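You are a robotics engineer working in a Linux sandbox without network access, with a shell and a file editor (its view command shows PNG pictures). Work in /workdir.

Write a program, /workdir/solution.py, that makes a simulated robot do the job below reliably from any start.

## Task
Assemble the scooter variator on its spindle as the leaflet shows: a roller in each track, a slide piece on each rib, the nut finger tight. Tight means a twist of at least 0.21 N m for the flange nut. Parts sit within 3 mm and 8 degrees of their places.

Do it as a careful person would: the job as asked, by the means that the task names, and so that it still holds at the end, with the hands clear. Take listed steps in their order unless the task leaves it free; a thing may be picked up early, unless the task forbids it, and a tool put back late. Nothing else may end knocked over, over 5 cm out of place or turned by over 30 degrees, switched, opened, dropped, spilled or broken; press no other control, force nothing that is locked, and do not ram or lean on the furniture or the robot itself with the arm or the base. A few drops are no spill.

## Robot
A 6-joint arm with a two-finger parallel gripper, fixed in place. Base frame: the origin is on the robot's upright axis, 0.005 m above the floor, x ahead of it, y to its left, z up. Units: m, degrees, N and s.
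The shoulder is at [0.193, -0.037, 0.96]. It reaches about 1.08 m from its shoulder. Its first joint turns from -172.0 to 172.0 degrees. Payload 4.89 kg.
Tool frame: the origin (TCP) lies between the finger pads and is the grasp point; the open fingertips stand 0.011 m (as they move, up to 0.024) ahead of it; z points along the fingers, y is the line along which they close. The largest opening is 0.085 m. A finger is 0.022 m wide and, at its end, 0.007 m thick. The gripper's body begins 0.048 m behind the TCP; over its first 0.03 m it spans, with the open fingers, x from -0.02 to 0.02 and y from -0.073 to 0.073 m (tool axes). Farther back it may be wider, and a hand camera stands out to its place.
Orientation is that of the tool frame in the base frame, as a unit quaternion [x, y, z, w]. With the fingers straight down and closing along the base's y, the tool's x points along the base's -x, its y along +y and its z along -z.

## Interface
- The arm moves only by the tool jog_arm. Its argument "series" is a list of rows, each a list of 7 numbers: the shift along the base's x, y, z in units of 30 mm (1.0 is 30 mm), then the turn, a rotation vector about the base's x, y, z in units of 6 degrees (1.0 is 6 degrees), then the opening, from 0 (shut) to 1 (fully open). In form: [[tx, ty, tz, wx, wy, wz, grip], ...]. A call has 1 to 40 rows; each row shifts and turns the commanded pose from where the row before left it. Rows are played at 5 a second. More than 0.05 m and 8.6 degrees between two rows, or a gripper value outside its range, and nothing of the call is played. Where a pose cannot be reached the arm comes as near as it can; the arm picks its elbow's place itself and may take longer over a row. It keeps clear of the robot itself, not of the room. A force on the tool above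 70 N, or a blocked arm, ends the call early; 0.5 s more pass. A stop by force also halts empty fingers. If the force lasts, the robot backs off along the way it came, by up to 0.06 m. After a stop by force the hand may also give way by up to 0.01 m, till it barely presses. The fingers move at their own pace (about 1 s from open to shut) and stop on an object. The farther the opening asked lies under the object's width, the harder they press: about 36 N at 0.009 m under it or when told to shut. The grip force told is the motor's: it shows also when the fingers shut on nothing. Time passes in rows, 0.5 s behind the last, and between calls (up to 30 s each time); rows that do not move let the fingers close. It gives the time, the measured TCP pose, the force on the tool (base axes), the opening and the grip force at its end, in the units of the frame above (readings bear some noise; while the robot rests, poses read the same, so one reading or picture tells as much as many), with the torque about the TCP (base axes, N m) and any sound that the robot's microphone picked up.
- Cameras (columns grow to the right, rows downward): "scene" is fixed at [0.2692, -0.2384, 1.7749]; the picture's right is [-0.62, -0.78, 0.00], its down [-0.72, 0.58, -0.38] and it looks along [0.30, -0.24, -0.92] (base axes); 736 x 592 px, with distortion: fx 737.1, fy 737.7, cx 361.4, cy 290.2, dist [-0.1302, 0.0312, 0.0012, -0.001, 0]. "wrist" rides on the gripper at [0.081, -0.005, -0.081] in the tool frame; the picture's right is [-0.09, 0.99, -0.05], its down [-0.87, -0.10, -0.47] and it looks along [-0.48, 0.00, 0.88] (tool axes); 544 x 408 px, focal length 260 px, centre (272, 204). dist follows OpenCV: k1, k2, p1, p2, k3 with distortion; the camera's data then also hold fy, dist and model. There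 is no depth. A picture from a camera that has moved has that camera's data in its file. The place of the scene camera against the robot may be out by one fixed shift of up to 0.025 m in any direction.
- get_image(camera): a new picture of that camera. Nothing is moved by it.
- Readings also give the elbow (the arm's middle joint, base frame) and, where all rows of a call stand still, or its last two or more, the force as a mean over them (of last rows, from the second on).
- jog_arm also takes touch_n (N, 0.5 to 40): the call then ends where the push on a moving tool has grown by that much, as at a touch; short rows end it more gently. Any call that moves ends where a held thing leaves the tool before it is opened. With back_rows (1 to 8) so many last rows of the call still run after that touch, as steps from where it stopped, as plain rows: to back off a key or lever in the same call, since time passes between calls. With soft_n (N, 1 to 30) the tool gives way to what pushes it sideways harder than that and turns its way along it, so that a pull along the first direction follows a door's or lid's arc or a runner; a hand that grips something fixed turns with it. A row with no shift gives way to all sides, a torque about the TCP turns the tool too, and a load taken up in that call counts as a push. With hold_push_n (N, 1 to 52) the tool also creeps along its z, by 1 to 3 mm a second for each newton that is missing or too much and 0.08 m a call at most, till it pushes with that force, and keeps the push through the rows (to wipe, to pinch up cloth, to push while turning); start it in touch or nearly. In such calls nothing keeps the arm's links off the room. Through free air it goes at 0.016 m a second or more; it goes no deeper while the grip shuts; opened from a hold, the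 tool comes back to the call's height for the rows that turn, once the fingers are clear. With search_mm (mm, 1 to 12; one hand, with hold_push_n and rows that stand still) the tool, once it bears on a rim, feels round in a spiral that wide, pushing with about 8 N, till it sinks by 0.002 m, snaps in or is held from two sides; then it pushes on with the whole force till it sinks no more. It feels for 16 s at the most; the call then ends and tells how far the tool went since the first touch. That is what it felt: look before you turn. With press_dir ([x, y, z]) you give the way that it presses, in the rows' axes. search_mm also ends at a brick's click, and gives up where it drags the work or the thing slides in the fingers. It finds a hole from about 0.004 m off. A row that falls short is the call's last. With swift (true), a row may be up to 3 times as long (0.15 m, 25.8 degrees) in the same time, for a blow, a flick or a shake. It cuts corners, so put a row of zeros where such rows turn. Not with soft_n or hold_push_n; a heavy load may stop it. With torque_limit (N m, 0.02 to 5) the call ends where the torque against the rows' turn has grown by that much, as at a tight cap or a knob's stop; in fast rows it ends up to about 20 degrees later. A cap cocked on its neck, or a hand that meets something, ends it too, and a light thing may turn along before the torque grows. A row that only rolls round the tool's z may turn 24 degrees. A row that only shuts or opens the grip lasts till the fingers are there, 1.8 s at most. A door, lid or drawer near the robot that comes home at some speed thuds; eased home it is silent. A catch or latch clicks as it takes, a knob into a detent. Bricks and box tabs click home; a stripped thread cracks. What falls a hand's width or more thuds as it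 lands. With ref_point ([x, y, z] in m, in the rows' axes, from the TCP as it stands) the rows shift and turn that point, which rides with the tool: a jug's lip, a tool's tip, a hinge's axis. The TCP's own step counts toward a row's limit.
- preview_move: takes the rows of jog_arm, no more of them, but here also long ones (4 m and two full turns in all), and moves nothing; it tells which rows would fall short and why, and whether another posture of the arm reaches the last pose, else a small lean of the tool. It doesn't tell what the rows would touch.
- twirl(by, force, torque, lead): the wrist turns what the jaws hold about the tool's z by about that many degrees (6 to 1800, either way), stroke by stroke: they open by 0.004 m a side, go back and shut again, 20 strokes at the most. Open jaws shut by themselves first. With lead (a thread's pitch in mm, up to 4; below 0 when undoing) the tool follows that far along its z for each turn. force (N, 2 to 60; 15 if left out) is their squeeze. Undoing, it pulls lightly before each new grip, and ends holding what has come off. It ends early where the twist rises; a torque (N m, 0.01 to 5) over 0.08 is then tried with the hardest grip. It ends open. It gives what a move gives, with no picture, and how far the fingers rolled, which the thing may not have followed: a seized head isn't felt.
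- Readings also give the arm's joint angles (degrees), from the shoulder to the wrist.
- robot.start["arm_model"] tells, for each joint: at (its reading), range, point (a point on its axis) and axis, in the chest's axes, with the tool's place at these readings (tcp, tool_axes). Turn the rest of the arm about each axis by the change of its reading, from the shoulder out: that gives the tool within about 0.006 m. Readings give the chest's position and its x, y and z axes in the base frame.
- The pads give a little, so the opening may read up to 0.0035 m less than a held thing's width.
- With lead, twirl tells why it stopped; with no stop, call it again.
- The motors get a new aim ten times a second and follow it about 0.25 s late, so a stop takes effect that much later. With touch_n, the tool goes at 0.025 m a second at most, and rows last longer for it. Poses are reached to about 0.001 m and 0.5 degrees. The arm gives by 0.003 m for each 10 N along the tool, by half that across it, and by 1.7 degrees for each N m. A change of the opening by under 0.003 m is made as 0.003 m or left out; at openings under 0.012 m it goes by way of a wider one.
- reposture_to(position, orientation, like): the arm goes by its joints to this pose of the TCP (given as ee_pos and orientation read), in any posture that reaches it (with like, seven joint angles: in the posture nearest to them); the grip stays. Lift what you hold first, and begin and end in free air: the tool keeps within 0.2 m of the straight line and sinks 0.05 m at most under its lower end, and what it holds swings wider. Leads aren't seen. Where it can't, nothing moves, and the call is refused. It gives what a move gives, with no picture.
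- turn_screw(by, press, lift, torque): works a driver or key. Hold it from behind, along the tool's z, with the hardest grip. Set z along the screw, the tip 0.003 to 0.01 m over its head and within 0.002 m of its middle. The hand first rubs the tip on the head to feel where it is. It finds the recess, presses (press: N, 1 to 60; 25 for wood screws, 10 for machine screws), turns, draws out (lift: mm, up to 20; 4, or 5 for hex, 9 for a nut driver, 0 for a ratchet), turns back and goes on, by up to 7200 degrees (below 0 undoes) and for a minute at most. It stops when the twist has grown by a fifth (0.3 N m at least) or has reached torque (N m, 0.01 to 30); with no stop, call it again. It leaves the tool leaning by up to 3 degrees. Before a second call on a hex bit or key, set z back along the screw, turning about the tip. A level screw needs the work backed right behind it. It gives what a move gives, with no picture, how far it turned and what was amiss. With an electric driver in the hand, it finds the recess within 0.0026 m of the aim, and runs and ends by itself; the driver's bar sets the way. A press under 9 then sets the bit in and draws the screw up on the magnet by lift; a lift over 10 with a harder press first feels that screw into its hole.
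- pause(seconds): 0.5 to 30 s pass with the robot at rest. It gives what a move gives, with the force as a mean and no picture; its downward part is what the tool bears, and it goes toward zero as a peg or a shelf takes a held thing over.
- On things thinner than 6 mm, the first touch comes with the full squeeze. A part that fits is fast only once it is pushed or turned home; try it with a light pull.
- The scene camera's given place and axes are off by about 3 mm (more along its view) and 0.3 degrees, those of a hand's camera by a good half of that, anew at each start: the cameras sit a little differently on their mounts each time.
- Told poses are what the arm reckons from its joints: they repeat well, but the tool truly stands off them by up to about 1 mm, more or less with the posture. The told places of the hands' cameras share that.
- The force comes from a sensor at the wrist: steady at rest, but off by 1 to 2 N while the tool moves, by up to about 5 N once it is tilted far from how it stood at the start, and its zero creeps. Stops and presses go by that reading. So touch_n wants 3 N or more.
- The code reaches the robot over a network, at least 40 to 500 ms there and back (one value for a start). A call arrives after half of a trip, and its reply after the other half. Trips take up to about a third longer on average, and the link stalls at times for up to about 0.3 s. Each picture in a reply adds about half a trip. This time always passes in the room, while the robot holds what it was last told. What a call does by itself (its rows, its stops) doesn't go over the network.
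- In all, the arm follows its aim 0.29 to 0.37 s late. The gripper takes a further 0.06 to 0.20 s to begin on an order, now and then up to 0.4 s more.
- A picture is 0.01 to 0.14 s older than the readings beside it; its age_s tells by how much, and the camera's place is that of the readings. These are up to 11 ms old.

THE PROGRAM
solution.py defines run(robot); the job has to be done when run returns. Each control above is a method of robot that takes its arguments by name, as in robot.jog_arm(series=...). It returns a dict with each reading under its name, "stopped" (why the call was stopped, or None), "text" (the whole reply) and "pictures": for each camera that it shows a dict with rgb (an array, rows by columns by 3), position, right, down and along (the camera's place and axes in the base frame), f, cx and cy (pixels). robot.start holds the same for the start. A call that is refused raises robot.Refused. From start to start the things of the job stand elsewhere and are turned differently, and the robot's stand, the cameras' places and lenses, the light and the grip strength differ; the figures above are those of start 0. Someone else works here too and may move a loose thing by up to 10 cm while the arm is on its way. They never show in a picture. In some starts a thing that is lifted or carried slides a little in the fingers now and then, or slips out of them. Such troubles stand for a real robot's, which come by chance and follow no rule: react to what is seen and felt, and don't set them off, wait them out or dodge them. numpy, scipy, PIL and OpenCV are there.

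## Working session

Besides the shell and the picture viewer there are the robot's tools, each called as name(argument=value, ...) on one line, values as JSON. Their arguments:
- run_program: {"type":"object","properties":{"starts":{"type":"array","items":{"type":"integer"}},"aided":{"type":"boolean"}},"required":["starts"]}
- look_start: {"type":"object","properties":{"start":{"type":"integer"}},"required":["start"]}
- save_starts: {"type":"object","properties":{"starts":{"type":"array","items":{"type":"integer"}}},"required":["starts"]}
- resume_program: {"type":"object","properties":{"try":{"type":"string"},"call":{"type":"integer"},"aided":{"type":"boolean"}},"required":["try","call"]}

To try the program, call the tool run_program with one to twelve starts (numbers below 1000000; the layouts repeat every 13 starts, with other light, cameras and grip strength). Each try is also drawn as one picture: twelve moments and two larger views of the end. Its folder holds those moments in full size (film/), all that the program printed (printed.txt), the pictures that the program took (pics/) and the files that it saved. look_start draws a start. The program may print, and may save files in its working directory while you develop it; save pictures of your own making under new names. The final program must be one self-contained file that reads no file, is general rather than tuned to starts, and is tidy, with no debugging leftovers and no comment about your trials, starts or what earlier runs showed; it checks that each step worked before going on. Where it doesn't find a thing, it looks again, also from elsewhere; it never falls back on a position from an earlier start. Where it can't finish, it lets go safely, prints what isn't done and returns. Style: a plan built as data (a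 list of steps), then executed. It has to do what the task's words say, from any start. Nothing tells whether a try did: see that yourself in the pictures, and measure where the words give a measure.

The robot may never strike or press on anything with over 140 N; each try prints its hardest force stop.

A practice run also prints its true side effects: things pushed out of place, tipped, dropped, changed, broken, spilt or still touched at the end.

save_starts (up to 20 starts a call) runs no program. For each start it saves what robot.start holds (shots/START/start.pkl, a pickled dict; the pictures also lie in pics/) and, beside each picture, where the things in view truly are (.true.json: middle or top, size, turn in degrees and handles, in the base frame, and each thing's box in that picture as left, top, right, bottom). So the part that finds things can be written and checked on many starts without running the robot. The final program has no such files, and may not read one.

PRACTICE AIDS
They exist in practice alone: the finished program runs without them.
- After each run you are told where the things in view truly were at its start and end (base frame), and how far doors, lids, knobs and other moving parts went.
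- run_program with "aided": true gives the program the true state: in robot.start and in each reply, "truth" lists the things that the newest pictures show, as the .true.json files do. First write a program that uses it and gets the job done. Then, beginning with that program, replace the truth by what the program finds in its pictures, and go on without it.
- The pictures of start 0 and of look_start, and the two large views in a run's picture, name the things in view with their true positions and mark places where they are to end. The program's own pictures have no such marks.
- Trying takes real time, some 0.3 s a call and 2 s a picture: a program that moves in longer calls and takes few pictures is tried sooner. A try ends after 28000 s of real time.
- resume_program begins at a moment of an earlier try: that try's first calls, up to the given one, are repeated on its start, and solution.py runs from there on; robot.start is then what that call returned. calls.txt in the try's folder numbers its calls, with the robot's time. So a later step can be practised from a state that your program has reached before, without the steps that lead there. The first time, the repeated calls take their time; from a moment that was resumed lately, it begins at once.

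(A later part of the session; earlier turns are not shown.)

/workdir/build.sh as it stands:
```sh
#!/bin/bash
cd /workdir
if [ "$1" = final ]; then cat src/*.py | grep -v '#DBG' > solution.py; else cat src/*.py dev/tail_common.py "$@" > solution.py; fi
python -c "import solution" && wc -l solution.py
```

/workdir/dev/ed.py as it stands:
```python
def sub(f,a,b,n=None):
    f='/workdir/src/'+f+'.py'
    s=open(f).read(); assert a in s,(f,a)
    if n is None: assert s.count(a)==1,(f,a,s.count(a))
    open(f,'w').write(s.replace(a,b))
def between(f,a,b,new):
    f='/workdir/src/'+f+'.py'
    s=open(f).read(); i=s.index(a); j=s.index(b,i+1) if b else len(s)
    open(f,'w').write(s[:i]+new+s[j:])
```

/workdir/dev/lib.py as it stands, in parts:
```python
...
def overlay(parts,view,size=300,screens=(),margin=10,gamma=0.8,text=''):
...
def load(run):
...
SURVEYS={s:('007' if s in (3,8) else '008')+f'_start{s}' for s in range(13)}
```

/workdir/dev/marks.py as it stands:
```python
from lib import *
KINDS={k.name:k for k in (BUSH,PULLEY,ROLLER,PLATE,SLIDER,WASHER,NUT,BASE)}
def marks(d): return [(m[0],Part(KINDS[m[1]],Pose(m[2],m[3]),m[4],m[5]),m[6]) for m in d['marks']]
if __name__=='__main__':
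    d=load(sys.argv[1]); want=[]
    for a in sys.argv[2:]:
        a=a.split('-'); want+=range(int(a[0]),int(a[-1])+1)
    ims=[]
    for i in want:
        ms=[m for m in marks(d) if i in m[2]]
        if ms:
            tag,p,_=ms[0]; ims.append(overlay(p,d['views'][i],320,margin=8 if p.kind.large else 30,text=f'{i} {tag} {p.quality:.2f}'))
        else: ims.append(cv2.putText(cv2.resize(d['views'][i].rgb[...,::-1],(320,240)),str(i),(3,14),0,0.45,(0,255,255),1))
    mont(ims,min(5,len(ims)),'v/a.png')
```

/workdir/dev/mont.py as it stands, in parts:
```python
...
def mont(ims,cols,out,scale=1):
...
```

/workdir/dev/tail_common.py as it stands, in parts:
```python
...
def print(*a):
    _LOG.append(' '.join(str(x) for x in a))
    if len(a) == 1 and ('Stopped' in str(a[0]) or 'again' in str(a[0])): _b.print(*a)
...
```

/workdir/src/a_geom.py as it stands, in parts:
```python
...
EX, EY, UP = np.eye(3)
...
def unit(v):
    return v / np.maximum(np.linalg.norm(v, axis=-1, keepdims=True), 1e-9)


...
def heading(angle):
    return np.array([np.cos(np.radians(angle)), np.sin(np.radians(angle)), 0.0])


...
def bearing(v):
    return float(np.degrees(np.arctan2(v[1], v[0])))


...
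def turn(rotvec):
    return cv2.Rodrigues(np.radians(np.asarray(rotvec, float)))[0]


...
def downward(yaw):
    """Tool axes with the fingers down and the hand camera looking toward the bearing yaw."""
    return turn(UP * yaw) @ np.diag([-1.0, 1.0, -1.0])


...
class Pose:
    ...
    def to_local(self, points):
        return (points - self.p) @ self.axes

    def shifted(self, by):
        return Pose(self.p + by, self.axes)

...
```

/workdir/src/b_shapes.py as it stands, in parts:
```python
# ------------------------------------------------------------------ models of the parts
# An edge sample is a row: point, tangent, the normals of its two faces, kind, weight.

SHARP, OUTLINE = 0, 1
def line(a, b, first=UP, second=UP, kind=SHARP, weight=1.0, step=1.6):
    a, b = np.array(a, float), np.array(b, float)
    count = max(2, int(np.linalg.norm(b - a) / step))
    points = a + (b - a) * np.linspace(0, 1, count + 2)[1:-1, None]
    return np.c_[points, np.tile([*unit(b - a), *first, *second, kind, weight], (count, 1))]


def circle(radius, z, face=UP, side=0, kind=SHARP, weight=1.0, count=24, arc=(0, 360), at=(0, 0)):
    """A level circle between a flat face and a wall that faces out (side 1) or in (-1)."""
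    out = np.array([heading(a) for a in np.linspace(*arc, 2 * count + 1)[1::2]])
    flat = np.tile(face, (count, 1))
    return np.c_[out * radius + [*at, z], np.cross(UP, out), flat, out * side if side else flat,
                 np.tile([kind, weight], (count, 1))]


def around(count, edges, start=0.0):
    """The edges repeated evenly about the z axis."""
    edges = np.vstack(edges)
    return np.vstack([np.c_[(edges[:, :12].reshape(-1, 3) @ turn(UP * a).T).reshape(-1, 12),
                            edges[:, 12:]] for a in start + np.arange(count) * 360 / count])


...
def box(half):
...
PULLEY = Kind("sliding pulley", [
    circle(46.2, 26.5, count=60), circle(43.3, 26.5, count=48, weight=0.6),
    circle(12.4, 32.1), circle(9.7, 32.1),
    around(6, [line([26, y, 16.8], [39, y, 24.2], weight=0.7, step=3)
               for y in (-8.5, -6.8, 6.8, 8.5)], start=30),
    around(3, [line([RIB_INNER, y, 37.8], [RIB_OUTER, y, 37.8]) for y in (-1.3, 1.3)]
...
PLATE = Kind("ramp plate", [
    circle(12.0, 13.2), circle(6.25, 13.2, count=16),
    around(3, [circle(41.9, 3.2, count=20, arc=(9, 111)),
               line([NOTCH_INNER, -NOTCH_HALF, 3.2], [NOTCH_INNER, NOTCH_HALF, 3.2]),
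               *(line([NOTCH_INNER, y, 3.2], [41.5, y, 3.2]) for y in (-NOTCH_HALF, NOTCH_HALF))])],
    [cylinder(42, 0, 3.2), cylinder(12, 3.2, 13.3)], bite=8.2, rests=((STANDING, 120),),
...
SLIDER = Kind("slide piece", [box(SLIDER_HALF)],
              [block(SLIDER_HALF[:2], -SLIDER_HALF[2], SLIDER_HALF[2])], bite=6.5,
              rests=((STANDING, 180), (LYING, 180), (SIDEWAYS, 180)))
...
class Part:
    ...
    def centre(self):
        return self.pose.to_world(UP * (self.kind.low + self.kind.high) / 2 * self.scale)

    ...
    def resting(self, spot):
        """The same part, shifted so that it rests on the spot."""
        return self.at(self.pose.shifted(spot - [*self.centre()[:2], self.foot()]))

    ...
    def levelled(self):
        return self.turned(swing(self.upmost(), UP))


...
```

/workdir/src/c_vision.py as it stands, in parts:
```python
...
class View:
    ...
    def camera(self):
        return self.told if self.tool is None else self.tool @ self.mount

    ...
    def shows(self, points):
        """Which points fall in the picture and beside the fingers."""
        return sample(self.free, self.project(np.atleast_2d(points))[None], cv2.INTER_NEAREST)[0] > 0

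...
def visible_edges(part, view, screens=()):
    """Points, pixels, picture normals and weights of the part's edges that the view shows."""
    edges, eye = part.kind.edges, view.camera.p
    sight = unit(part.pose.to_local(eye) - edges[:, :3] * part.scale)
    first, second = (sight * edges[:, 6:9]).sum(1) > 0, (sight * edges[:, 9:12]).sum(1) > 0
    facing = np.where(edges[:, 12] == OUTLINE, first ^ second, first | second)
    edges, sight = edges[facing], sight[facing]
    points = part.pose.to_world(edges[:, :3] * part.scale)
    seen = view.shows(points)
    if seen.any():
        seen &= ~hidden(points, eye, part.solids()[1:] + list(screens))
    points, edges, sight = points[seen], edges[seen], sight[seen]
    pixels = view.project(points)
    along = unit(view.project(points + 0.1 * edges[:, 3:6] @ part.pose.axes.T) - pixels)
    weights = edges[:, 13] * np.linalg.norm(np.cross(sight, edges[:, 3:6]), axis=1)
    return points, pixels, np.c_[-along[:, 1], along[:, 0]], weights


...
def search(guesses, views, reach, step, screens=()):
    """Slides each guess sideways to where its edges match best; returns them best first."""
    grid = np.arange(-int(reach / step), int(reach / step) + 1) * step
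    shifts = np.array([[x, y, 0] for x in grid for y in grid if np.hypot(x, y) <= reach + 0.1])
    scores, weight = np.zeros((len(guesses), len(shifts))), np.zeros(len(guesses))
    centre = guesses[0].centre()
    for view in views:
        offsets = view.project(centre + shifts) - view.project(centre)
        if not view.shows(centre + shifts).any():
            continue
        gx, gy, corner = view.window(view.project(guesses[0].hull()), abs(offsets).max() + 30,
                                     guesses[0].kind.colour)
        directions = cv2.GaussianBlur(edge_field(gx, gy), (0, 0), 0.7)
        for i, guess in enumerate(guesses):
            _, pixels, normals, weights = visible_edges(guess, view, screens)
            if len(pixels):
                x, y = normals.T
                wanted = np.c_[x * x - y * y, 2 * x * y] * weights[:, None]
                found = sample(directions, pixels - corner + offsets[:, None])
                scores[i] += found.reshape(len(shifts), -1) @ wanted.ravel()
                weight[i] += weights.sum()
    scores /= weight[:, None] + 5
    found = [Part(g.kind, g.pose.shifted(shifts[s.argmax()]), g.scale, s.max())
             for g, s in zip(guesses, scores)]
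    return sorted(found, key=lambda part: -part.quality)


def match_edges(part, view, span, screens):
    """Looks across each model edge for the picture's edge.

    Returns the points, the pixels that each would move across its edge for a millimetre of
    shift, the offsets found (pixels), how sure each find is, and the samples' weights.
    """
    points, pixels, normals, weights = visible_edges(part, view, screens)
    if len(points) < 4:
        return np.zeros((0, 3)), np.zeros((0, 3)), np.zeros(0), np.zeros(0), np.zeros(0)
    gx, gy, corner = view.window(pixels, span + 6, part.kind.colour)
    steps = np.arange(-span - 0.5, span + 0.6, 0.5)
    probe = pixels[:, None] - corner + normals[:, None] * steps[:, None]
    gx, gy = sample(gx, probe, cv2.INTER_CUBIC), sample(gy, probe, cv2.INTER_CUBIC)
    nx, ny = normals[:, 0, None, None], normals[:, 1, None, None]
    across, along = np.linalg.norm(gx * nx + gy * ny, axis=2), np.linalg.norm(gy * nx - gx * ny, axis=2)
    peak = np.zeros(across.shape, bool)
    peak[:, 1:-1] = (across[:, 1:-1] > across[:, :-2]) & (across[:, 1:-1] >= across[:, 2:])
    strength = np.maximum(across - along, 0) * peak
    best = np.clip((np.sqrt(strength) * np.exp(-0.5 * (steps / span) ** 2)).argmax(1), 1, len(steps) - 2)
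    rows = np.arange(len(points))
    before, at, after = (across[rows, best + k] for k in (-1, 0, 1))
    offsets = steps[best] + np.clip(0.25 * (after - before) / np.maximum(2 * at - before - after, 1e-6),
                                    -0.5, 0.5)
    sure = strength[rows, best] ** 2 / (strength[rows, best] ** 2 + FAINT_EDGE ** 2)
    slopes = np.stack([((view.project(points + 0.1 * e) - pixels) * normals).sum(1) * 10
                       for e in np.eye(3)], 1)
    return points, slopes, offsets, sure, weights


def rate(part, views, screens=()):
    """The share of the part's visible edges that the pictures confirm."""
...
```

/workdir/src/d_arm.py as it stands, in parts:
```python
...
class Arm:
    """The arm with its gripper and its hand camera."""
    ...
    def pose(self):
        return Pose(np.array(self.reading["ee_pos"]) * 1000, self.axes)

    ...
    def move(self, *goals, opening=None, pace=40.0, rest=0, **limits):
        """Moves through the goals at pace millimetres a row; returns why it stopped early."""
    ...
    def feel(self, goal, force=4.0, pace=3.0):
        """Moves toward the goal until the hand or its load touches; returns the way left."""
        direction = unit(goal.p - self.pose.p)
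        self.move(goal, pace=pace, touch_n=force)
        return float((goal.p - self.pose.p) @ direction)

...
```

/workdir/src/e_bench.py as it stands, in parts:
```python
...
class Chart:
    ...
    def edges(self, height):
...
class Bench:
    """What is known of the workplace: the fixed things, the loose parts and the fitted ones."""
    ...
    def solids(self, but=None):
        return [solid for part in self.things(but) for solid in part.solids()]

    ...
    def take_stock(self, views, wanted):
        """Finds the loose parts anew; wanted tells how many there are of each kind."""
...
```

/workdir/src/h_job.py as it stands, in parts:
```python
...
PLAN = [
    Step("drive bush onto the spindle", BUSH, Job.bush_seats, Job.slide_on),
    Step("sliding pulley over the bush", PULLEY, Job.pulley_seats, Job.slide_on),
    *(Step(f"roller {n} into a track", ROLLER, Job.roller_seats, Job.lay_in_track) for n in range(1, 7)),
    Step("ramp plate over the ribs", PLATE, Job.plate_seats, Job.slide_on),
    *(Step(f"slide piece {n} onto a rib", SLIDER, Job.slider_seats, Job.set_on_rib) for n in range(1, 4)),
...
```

View /workdir/v/a.png

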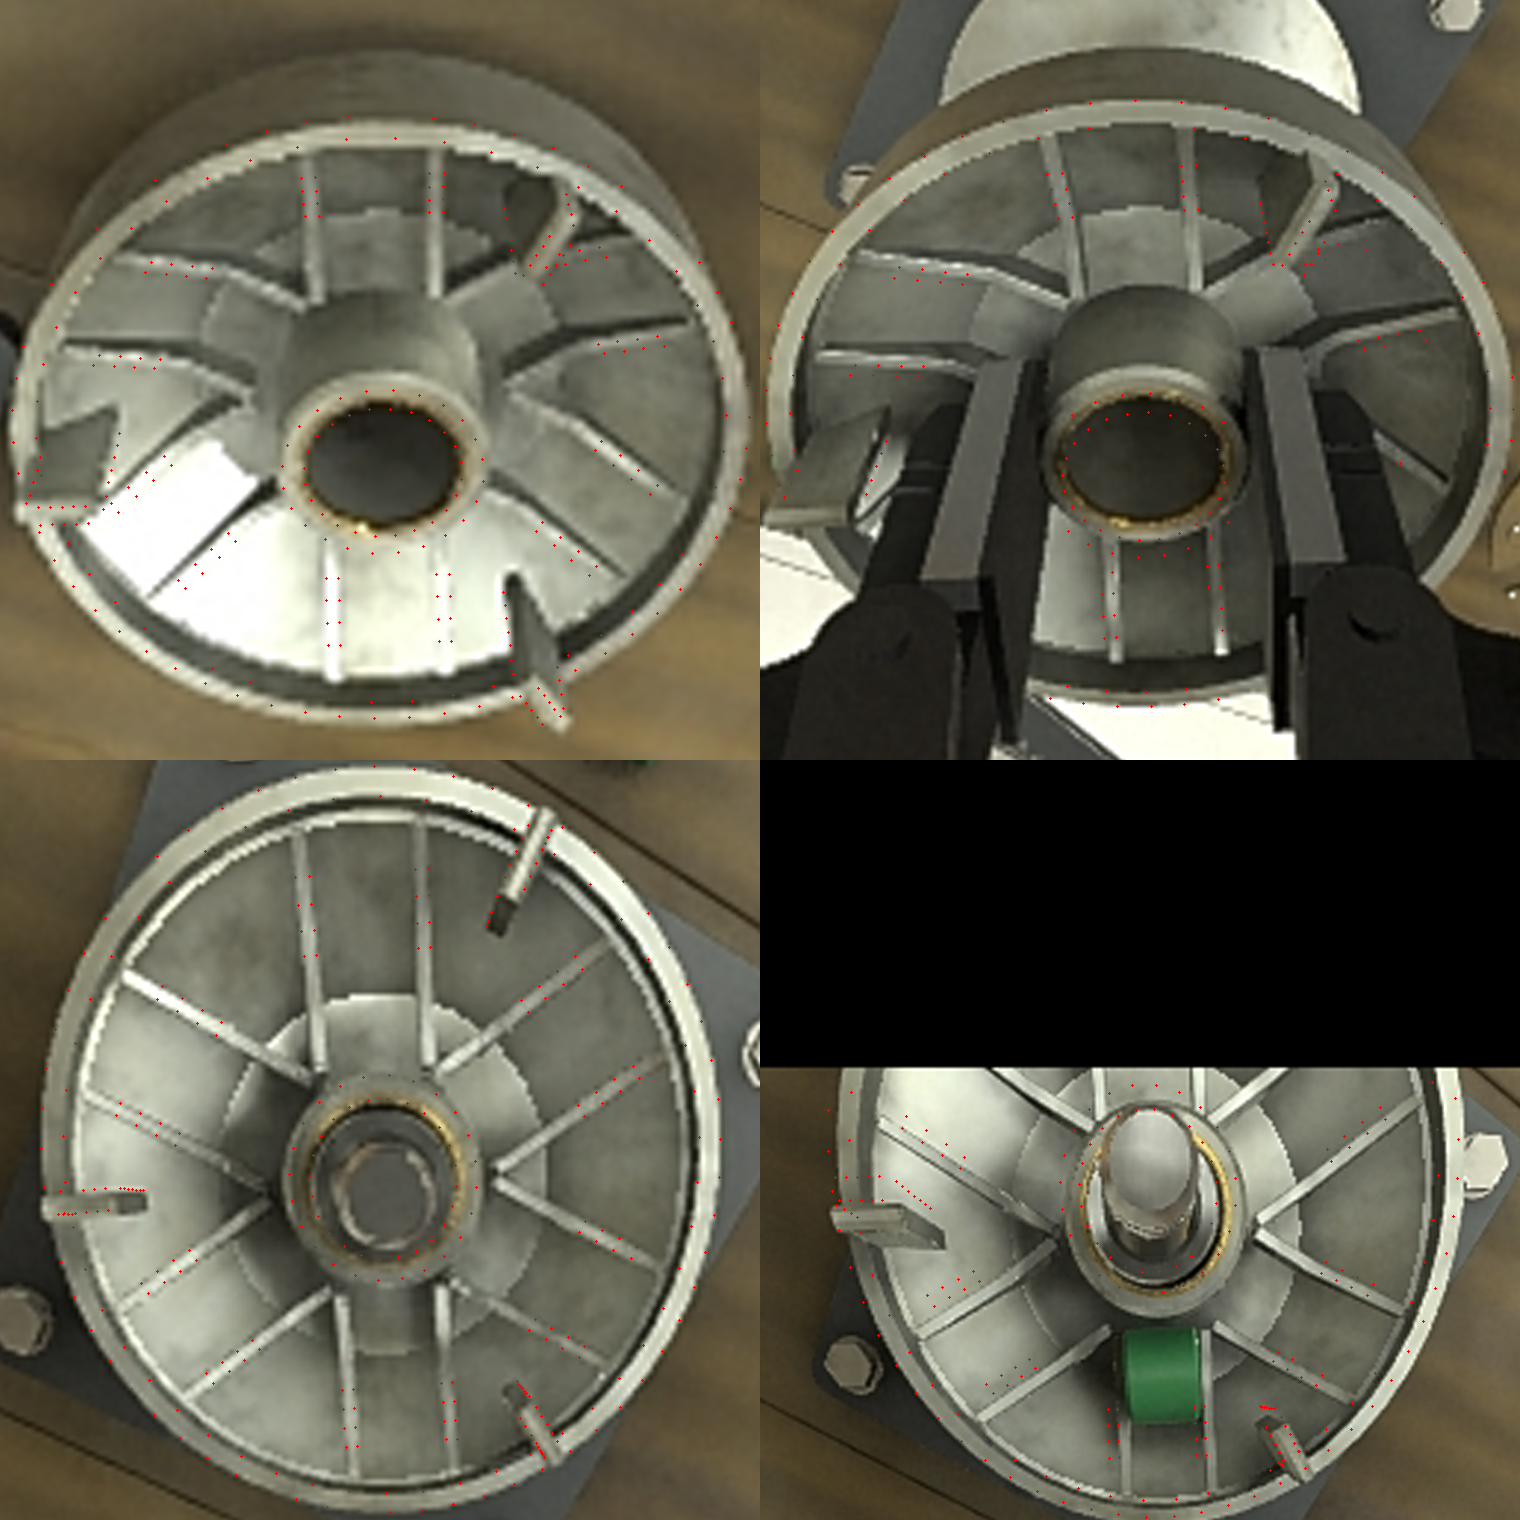

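```bash
cd /workdir && cat > dev/shape.py <<'E'
from marks import *
from scipy.spatial import cKDTree
def refine(kind,model,par,groups,spans=(3,3,2,2,1.5,1.5,1,1),zslack=0.3,fixed=()):
    """groups: [part, views, screens]"""
    par=dict(par); keys=[k for k in par if k not in fixed]; mk=lambda p:np.vstack(model(type('P',(),p)))
    z0=[g[0].pose.p[2] for g in groups]
    for span in spans:
        E=kind.edges=mk(par); J=np.stack([(mk({**par,k:par[k]+1e-5})[:,:3]-E[:,:3])/1e-5 for k in keys],2); tree=cKDTree(E[:,:3])
        n=len(keys); N=n+4*len(groups); A=np.eye(N)*0.3; b=np.zeros(N)
        for gi,(part,views,screens) in enumerate(groups):
            idx=np.r_[:n,n+4*gi:n+4*gi+4]
            for v in views:
                pts,sl,off,sure,w=match_edges(part,v,span,screens)
                if not len(pts): continue
                j=tree.query(part.pose.to_local(pts)/part.scale)[1]
                rows=np.c_[np.einsum('ni,nik->nk',sl@part.pose.axes*part.scale,J[j]),sl,np.cross(pts-part.pose.p,sl)[:,2]]
                T=rows.T*(w*sure/(1+(off/(.45*span))**2)); A[np.ix_(idx,idx)]+=T@rows; b[idx]+=T@off
            k=n+4*gi+2; A[k,k]+=zslack**-2; b[k]+=(z0[gi]-part.pose.p[2])*zslack**-2
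        x=np.linalg.solve(A,b)
        for k,dx in zip(keys,x): par[k]+=dx
        for gi,g in enumerate(groups):
            c=x[n+4*gi:n+4*gi+4]; g[0].pose=Pose(g[0].pose.p+c[:3],turn(UP*np.degrees(c[3]))@g[0].pose.axes)
    kind.edges=mk(par)
    print({k:round(float(v),2) for k,v in par.items()}); print('q',np.array([rate(*g) for g in groups]),'dz',np.array([g[0].pose.p[2] for g in groups])-z0)
    return par
def stock(s):
    f=f'/workdir/v/stock{s}.pkl'; d=load(SURVEYS[s])
    if not os.path.exists(f):
        b=Bench(d['base'],d['views']); b.take_stock(d['views'],Counter(s.kind for s in PLAN)); pickle.dump([(p.kind.name,p.pose.p,p.pose.axes,p.scale) for p in b.loose],open(f,'wb'))
    return d,[Part(KINDS[n],Pose(p,a),sc) for n,p,a,sc in pickle.load(open(f,'rb'))]
def groups_of(kind,runs,surveys=(),tags=('inspect',)):
    G=[]
    for r in runs:
        d=load(r); G+=[[p.levelled(),[d['views'][i] for i in ix],[]] for tag,p,ix in marks(d) if p.kind is kind and tag in tags and p.quality>.5]
    for s in surveys:
        d,parts=stock(s)
        for p in parts:
            if p.kind is kind:
                p=p.levelled(); p=p.resting(np.r_[p.centre()[:2],d['base'].pose.p[2]])
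                G.append([p,[v for v in d['views'] if np.linalg.norm(v.camera.p-p.centre())<340],d['base'].solids()])
    return G
E
cat > dev/s_pulley.py <<'E'
from shape import *
def model(p):
    return [circle(p.R,p.zr,count=60),circle(p.Ri,p.zr,count=48),circle(p.Rh,p.zh,side=1),circle(p.Rb,p.zb),
     around(6,[line([26,y,p.w1],[39,y,p.w2],step=3) for y in (-p.yo,-p.yi,p.yi,p.yo)]+[line([15,y,p.w0],[22,y,p.w0],step=3) for y in (-p.yo,-p.yi,p.yi,p.yo)],start=30),
     around(3,[line([p.ri,y,p.zt],[p.ro,y,p.zt]) for y in (-p.t,p.t)]+[line([x,y,low],[x,y,37],EX*out,EY*np.sign(y),OUTLINE,step=2.5) for x,low,out in ((p.ri,18,-1),(p.ro,26,1)) for y in (-p.t,p.t)])]
par=dict(R=46.2,zr=26.5,Ri=43.3,Rh=13,zh=30.3,Rb=9.9,zb=30.8,w0=14.5,w1=15.7,w2=22,yi=6.8,yo=8.5,ri=34,ro=42.5,zt=37.8,t=1.3)
G=groups_of(PULLEY,['009_start1'],[0,1,2,3,4,5,6,10,12],('inspect',))
d=load('009_start1'); G+=[[p.levelled(),[d['views'][i] for i in ix],[]] for tag,p,ix in marks(d) if p.kind is PULLEY and tag in ('confirm','pick')]
par=refine(PULLEY,model,par,G)
par=refine(PULLEY,model,par,[G[0],G[-1],G[-2]],spans=(1.5,1.5,1,1))
mont([overlay(g[0],v,620,margin=0) for g in (G[0],G[-1],G[-2]) for v in g[1]],3,'v/a.png')
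E
python dev/s_pulley.py
```

```text
stock [] 14 of 14
stock [] 14 of 14
stock [] 14 of 14
stock [] 14 of 14
stock [] 14 of 14
stock [] 14 of 14
stock [] 14 of 14
stock [] 14 of 14
stock [] 14 of 14
{'R': 45.89, 'zr': 28.51, 'Ri': 42.89, 'Rh': 12.6, 'zh': 31.07, 'Rb': 9.69, 'zb': 31.46, 'w0': 15.32, 'w1': 15.19, 'w2': 22.16, 'yi': 7.61, 'yo': 7.84, 'ri': 34.37, 'ro': 43.61, 'zt': 37.53, 't': 1.19}
q [0.75 0.79 0.81 0.79 0.83 0.76 0.83 0.81 0.78 0.84 0.72 0.67] dz [-0.41  0.17  0.12  0.04  0.29 -0.14  0.28  0.21  0.3   0.25 -0.53 -0.62]
{'R': 45.89, 'zr': 28.28, 'Ri': 43.04, 'Rh': 13.3, 'zh': 30.15, 'Rb': 9.82, 'zb': 31.03, 'w0': 14.56, 'w1': 14.61, 'w2': 21.9, 'yi': 7.34, 'yo': 8.13, 'ri': 34.52, 'ro': 43.98, 'zt': 37.1, 't': 1.27}
q [0.77 0.77 0.77] dz [ 0.1   0.02 -0.13]
```

View /workdir/v/a.png

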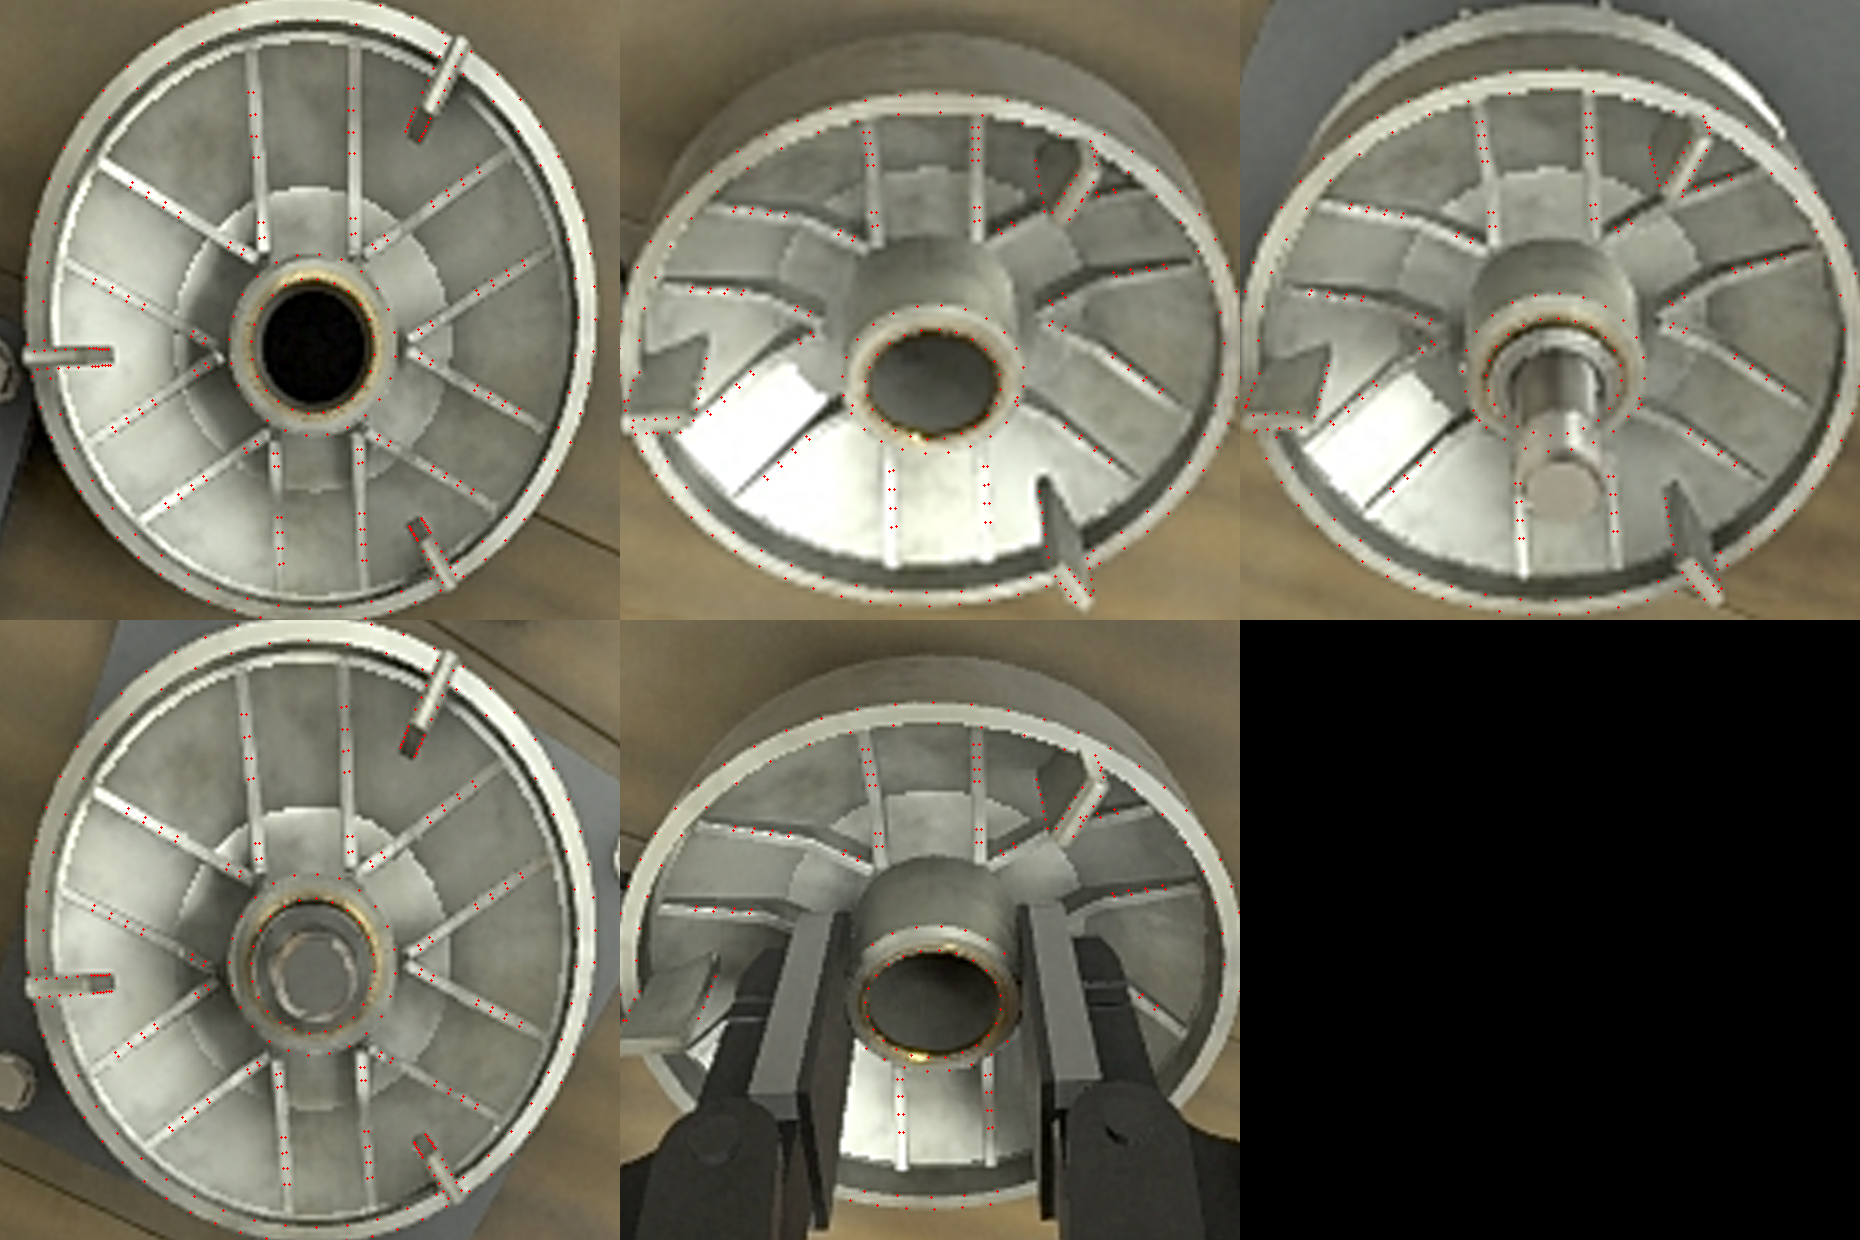

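```bash
cd /workdir/dev && python - <<'E'
from ed import *
between('b_shapes','# An edge sample','def around','''# An edge sample is a row: point, tangent, the normals of its two faces, kind, weight and
# its lighter side as seen from above (1 left, -1 right, 0 either).

SHARP, OUTLINE = 0, 1


def line(a, b, first=UP, second=UP, kind=SHARP, weight=1.0, step=1.6, light=0):
    a, b = np.array(a, float), np.array(b, float)
    count = max(2, int(np.linalg.norm(b - a) / step))
    points = a + (b - a) * np.linspace(0, 1, count + 2)[1:-1, None]
    return np.c_[points, np.tile([*unit(b - a), *first, *second, kind, weight, light], (count, 1))]


def strip(a, b, half, step):
    """Both edges of a narrow, light top face that runs along x."""
    return np.vstack([line(a + EY * half * side, b + EY * half * side, step=step, light=-side)
                      for side in (-1, 1)])


def circle(radius, z, face=UP, side=0, kind=SHARP, weight=1.0, count=24, arc=(0, 360), at=(0, 0), light=0):
    """A level circle between a flat face and a wall that faces out (side 1) or in (-1)."""
    out = np.array([heading(a) for a in np.linspace(*arc, 2 * count + 1)[1::2]])
    flat = np.tile(face, (count, 1))
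    return np.c_[out * radius + [*at, z], np.cross(UP, out), flat, out * side if side else flat,
                 np.tile([kind, weight, light], (count, 1))]


''')
sub('c_vision','''"""Points, pixels, picture normals and weights of the part's edges that the view shows."""''','''"""Points, pixels, picture normals, weights and light sides of the edges that the view shows."""''')
sub('c_vision','along[:, 0]], weights\n','along[:, 0]], weights, edges[:, 14]\n')
sub('c_vision','_, pixels, normals, weights = vis','_, pixels, normals, weights, _ = vis')
sub('c_vision','points, pixels, normals, weights = vis','points, pixels, normals, weights, light = vis')
sub('c_vision','''    strength = np.maximum(across - along, 0) * peak
''','''    strength = np.maximum(across - along, 0) * peak * ((gx * nx + gy * ny)[..., 0] * light[:, None] <= 0)
''')
E
cd ..; cat > dev/s_pulley.py <<'E'
from shape import *
def model(p):
    return [circle(p.R,p.zr,count=60,light=1),circle(p.Ri,p.zr,count=48,light=-1),circle(p.Rb,p.zb,light=-1),
     around(6,[strip([26,y,p.w1],[41,y,p.w2],p.h,2.4) for y in (-p.y,p.y)]+[strip([15,y,p.w0],[23,y,p.w0],p.h,2.4) for y in (-p.y,p.y)],start=30),
     around(3,[strip([35.5,0,p.zt],[43.3,0,p.zt],p.tt,1.2)]+[line([x,y,low],[x,y,36.1],EX*out,EY*np.sign(y),OUTLINE,step=2.5) for x,low,out in ((p.ri,18,-1),(p.ro,29,1)) for y in (-p.t,p.t)])]
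par=dict(R=45.9,zr=28.3,Ri=43.0,Rb=9.8,zb=31,w0=14.5,w1=14.7,w2=23,y=7.7,h=.8,ri=34.5,ro=44,zt=37.2,t=1.3,tt=1.3)
G=groups_of(PULLEY,['009_start1'],[0,1,2,3,4,5,6,10,12],('inspect',))
d=load('009_start1'); G+=[[p.levelled(),[d['views'][i] for i in ix],[]] for tag,p,ix in marks(d) if p.kind is PULLEY and tag in ('confirm','pick')]
par=refine(PULLEY,model,par,G)
par=refine(PULLEY,model,par,[G[0],G[-1],G[-2]],spans=(1.5,1.5,1,1))
def model(p):
    return [circle(p.Rh,p.zh),circle(p.Rb,p.zb,count=16),around(3,[circle(p.R,p.z,count=20,arc=(9,111)),line([p.ni,-5.1,p.zn],[p.ni,5.1,p.zn]),*(line([30.5,y,p.zn],[41.3,y,p.zn]) for y in (-p.nh,p.nh))])]
par=dict(Rh=12,zh=13.2,Rb=6.25,zb=13.2,R=41.9,z=3.2,ni=30,nh=5.25,zn=3.2)
G=groups_of(PLATE,['009_start1'],[0,1,3,4,5,6,11,12],('inspect','pick','confirm'))
par=refine(PLATE,model,par,G); par=refine(PLATE,model,par,G[:3])
ims=[overlay(g[0],v,460,margin=0) for g in G[:3] for v in g[1]]
def model(p): return [box(np.array([p.x,p.y,p.z]))]
G=groups_of(SLIDER,['009_start1'],[]); refine(SLIDER,model,dict(x=5.75,y=4.85,z=8.1),G,spans=(1,1,1))
d=load('009_start1')
ims+=[cv2.resize(d['views'][i].rgb[170:330,190:350,::-1],(460,460),interpolation=cv2.INTER_CUBIC) for i in (70,76)]
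mont(ims,4,'v/a.png')
E
python dev/s_pulley.py
cat > dev/tail_exp.py <<'E'
def run(robot):
    arm = Arm(robot); rng = np.random.default_rng(1); out = []
    for mode in range(4):
        for k in range(6):
            goal = Pose([800 + rng.uniform(-40, 40), 100 + rng.uniform(-40, 40), 900], downward(rng.uniform(-60, 60)))
            side = heading(bearing(goal.p) + 90); rad = heading(bearing(goal.p))
            arm.move(goal.shifted(UP * 10)); arm.move(goal, pace=5)
            e = [arm.pose.p - goal.p]; aim = goal
            for i in range(4):
                if mode == 0: arm.move(goal.shifted(UP * 4), goal, pace=2.5)
                if mode == 1: arm.move(goal.shifted(UP * 4 + side * 4), goal, pace=2.5)
                if mode == 2: arm.move(goal.shifted(UP * 6 + side * 4), goal.shifted(UP * 4), goal, pace=5, rest=2)
                if mode == 3: arm.move(goal, pace=5, rest=3)
                e.append(arm.pose.p - goal.p)
            arm.feel(arm.pose.shifted(-UP * 3)); e.append(arm.pose.p - goal.p)
            arm.feel(arm.pose.shifted(-UP * 10)); e.append(arm.pose.p - goal.p)
            arm.move(rest=10); e.append(arm.pose.p - goal.p)
            out.append('%d R %s T %s' % (mode, np.round(np.array(e) @ rad, 1), np.round(np.array(e) @ side, 1)))
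    open('log.txt', 'w').write('\n'.join(out))
E
./build.sh dev/tail_exp.py
```

```text
{'R': 45.89, 'zr': 28.47, 'Ri': 42.88, 'Rb': 9.69, 'zb': 31.44, 'w0': 16.96, 'w1': 17.03, 'w2': 24.81, 'y': 7.63, 'h': 1.02, 'ri': 34.46, 'ro': 43.62, 'zt': 37.53, 't': 1.34, 'tt': 1.11}
q [0.81 0.84 0.81 0.8  0.82 0.76 0.85 0.85 0.77 0.82 0.82 0.8 ] dz [-0.41  0.14  0.3  -0.09  0.39 -0.14  0.18  0.15  0.38  0.21 -0.61 -0.54]
{'R': 45.85, 'zr': 28.35, 'Ri': 42.99, 'Rb': 9.81, 'zb': 31.14, 'w0': 16.46, 'w1': 16.64, 'w2': 24.44, 'y': 7.66, 'h': 0.87, 'ri': 34.48, 'ro': 43.58, 'zt': 36.88, 't': 1.37, 'tt': 1.08}
q [0.83 0.82 0.86] dz [ 0.07  0.04 -0.11]
stock [] 14 of 14
{'Rh': 12.19, 'zh': 12.95, 'Rb': 5.92, 'zb': 12.99, 'R': 41.98, 'z': 2.9, 'ni': 30.06, 'nh': 5.25, 'zn': 2.88}
q [0.9  0.82 0.8  0.89 0.9  0.9  0.91 0.88 0.88 0.88 0.92] dz [ 0.14  0.    0.18 -0.02  0.05 -0.15 -0.24  0.   -0.01  0.03  0.04]
{'Rh': 12.28, 'zh': 12.99, 'Rb': 5.83, 'zb': 12.89, 'R': 41.99, 'z': 2.96, 'ni': 30.12, 'nh': 5.23, 'zn': 2.81}
q [0.9  0.82 0.81] dz [ 0.01 -0.01  0.  ]
{'x': 5.72, 'y': 4.79, 'z': 7.97}
q [0.88 0.89 0.93] dz [0.03 0.05 0.05]
1645 solution.py
```

View /workdir/v/a.png

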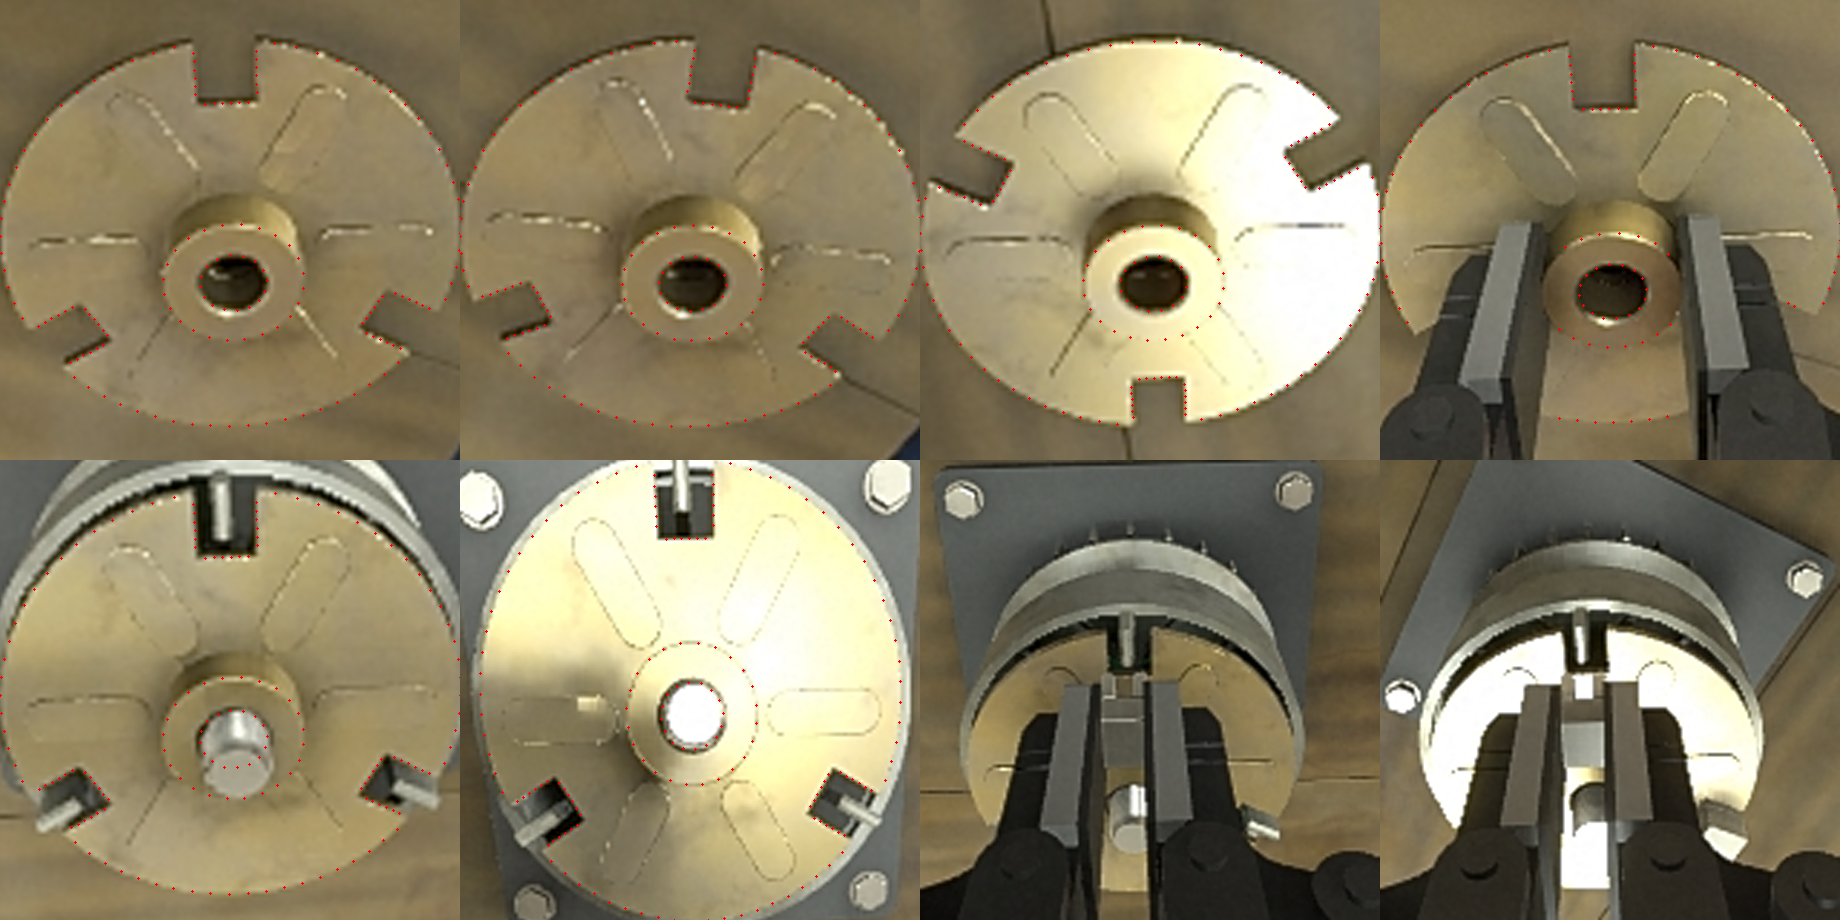

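run_program(starts=[1], aided=true)

```text
start 1: the program ran to its end; ended at 374 s after 216 calls; force stops 0; side effects: none; picture: runs/010_start1/film.png
truly, at the start (base frame, m): steel drive bush middle [0.787, -0.077, 0.764], turned 10.0 degrees; sliding pulley middle [0.686, 0.299, 0.766], turned 136.0 degrees; green roller middle [0.869, 0.126, 0.755], turned 58.0 degrees; green roller middle [0.666, 0.2, 0.755], turned 177.0 degrees; green roller middle [0.698, -0.173, 0.755], turned 112.0 degrees; green roller middle [0.568, 0.05, 0.755], turned -171.0 degrees; green roller middle [0.758, -0.112, 0.755], turned -134.0 degrees; green roller middle [0.843, 0.051, 0.755], turned 169.0 degrees; gold ramp plate middle [0.835, 0.359, 0.754], turned 45.0 degrees; white slide piece middle [0.653, -0.061, 0.765], turned -161.0 degrees; white slide piece middle [0.545, -0.018, 0.755], turned 156.0 degrees; white slide piece middle [0.599, 0.316, 0.755], turned 56.0 degrees; black thrust washer middle [0.695, -0.035, 0.762], turned -109.0 degrees; flange nut middle [0.643, 0.421, 0.753], turned 150.0 degrees
truly, at the end (base frame, m): steel drive bush middle [0.787, -0.077, 0.764], turned 10.0 degrees; sliding pulley middle [0.686, 0.299, 0.766], turned 136.0 degrees; green roller middle [0.869, 0.126, 0.755], turned 58.0 degrees; green roller middle [0.666, 0.2, 0.755], turned 177.0 degrees; green roller middle [0.568, 0.05, 0.755], turned -171.0 degrees; green roller middle [0.758, -0.112, 0.755], turned -134.0 degrees; green roller middle [0.843, 0.051, 0.755], turned 169.0 degrees; gold ramp plate middle [0.835, 0.359, 0.754], turned 45.0 degrees; white slide piece middle [0.653, -0.061, 0.765], turned -161.0 degrees; white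 slide piece middle [0.545, -0.018, 0.755], turned 156.0 degrees; white slide piece middle [0.599, 0.316, 0.755], turned 56.0 degrees; black thrust washer middle [0.695, -0.035, 0.762], turned -109.0 degrees; flange nut middle [0.643, 0.421, 0.753], turned 150.0 degrees; scooter variator leaflet middle [0.992, 0.084, 0.878], turned -99.0 degrees
```

```bash
cd /workdir; cat runs/010_start1/log.txt
```

```text
0 R [ 0.5  0.2 -0.7  0.2  0.2  0.   0.1  0.1] T [-0.  -0.1 -0.1 -0.5 -0.3 -0.1 -0.5 -0.5]
0 R [-0.6  0.1  0.3 -0.6  0.5  0.7  0.6  0.6] T [ 0.4 -0.9 -0.1  0.3  0.1 -0.1  0.2  0.2]
0 R [-0.1 -0.1  0.  -0.2  0.7  0.6  1.   0.9] T [-0.   0.1  0.2  0.2 -0.2 -0.  -0.3 -0.3]
0 R [-0.5  0.4  0.1  0.1  0.1  0.6  0.3  0.3] T [-0.1 -0.5 -0.2 -0.2  0.5  0.4  0.5  0.5]
0 R [-1.   0.6 -0.   0.   0.  -0.3  0.2  0.2] T [ 0.1  0.3 -0.2 -0.1  0.1 -0.1 -0.1 -0.1]
0 R [ 0.6 -0.  -0.9  0.6  0.   0.1 -0.1 -0.1] T [ 0.5 -0.3 -0.2  0.4 -0.1  0.1  0.1  0.1]
1 R [ 0.4 -0.5  0.2 -0.4 -0.4 -0.2  0.1  0.1] T [-0.   0.4  0.2  0.4  0.1 -0.3 -0.1 -0.1]
1 R [-0.2  0.7  0.2  0.3 -0.3 -0.3 -0.5 -0.5] T [ 0.6  0.   0.1 -0.2  0.8  0.6  0.6  0.6]
1 R [-0.1 -0.4  0.7  0.2  0.3  0.3  0.5  0.5] T [ 0.1  0.3 -0.5  0.1 -0.  -0.   0.1  0.1]
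1 R [-0.5  0.3 -0.2  0.3 -0.1 -0.2 -0.2 -0.2] T [ 0.9 -0.2  0.1  0.   0.1 -0.3 -0.2 -0.3]
1 R [ 0.1 -0.6  0.5 -0.4 -0.5 -0.6  0.5  0.5] T [ 0.2  0.5 -0.   0.4  0.4  0.1 -0.1 -0.1]
1 R [ 0.2 -0.2  0.1 -0.1  0.5  0.6  0.8  0.8] T [-0.2  0.8 -0.   0.1 -0.4 -0.4 -0.4 -0.4]
2 R [ 0.3 -0.6  0.2 -0.1 -0.  -0.   0.1  0.1] T [ 0.1  0.1 -0.4 -0.2  0.4  0.2  0.4  0.4]
2 R [ 0.1  0.1  0.3 -0.5  0.3  0.2 -0.  -0. ] T [-0.3  0.2  0.5 -0.4 -0.2 -0.  -0.1 -0.1]
2 R [ 0.9 -0.5  0.8 -0.7 -0.3 -0.3  0.   0. ] T [ 0.4  0.  -0.1 -0.1 -0.2 -0.1 -0.3 -0.3]
2 R [ 0.7 -0.7 -0.3  0.5 -0.3 -0.4 -0.4 -0.4] T [ 0.7 -0.4  0.2  0.1 -0.3 -0.4 -0.5 -0.5]
2 R [ 0.4 -0.2 -0.1 -0.4 -0.2 -0.1 -0.4 -0.3] T [ 0.3 -0.   0.3 -0.3 -0.1 -0.   0.1  0.1]
2 R [-1.1  1.3 -0.3  0.3 -0.4  0.4  0.4  0.4] T [ 0.2  0.5 -0.3 -0.2  0.4  0.1  0.1  0.1]
3 R [ 0.5 -0.5  0.7 -0.   0.4  0.3  0.3  0.2] T [-0.5  0.   0.8 -0.1 -0.3 -0.2 -0.  -0. ]
3 R [-0.3  0.1 -0.3  0.   0.8  0.5  0.6  0.6] T [-0.3  0.5 -0.3  0.8 -0.6 -0.8 -0.7 -0.7]
3 R [ 0.4  0.3 -0.5 -0.5  0.7  0.9  0.7  0.7] T [ 0.  -0.2 -0.  -0.1 -0.3  0.3  0.5  0.5]
3 R [ 0.2  0.4 -0.7  0.5  0.5 -0.2 -0.3 -0.3] T [ 0.2 -0.5 -0.  -0.   0.1  0.3  0.3  0.3]
3 R [0.2 0.2 0.2 0.1 0.1 0.1 0.1 0.1] T [ 0.1  0.   0.1  0.  -0.1  0.   0.1  0.1]
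3 R [-0.3  0.4 -0.4  0.6  0.7  0.4  0.6  0.6] T [ 0.2 -0.1  0.3  0.1 -0.  -0.2 -0.3 -0.3]
```

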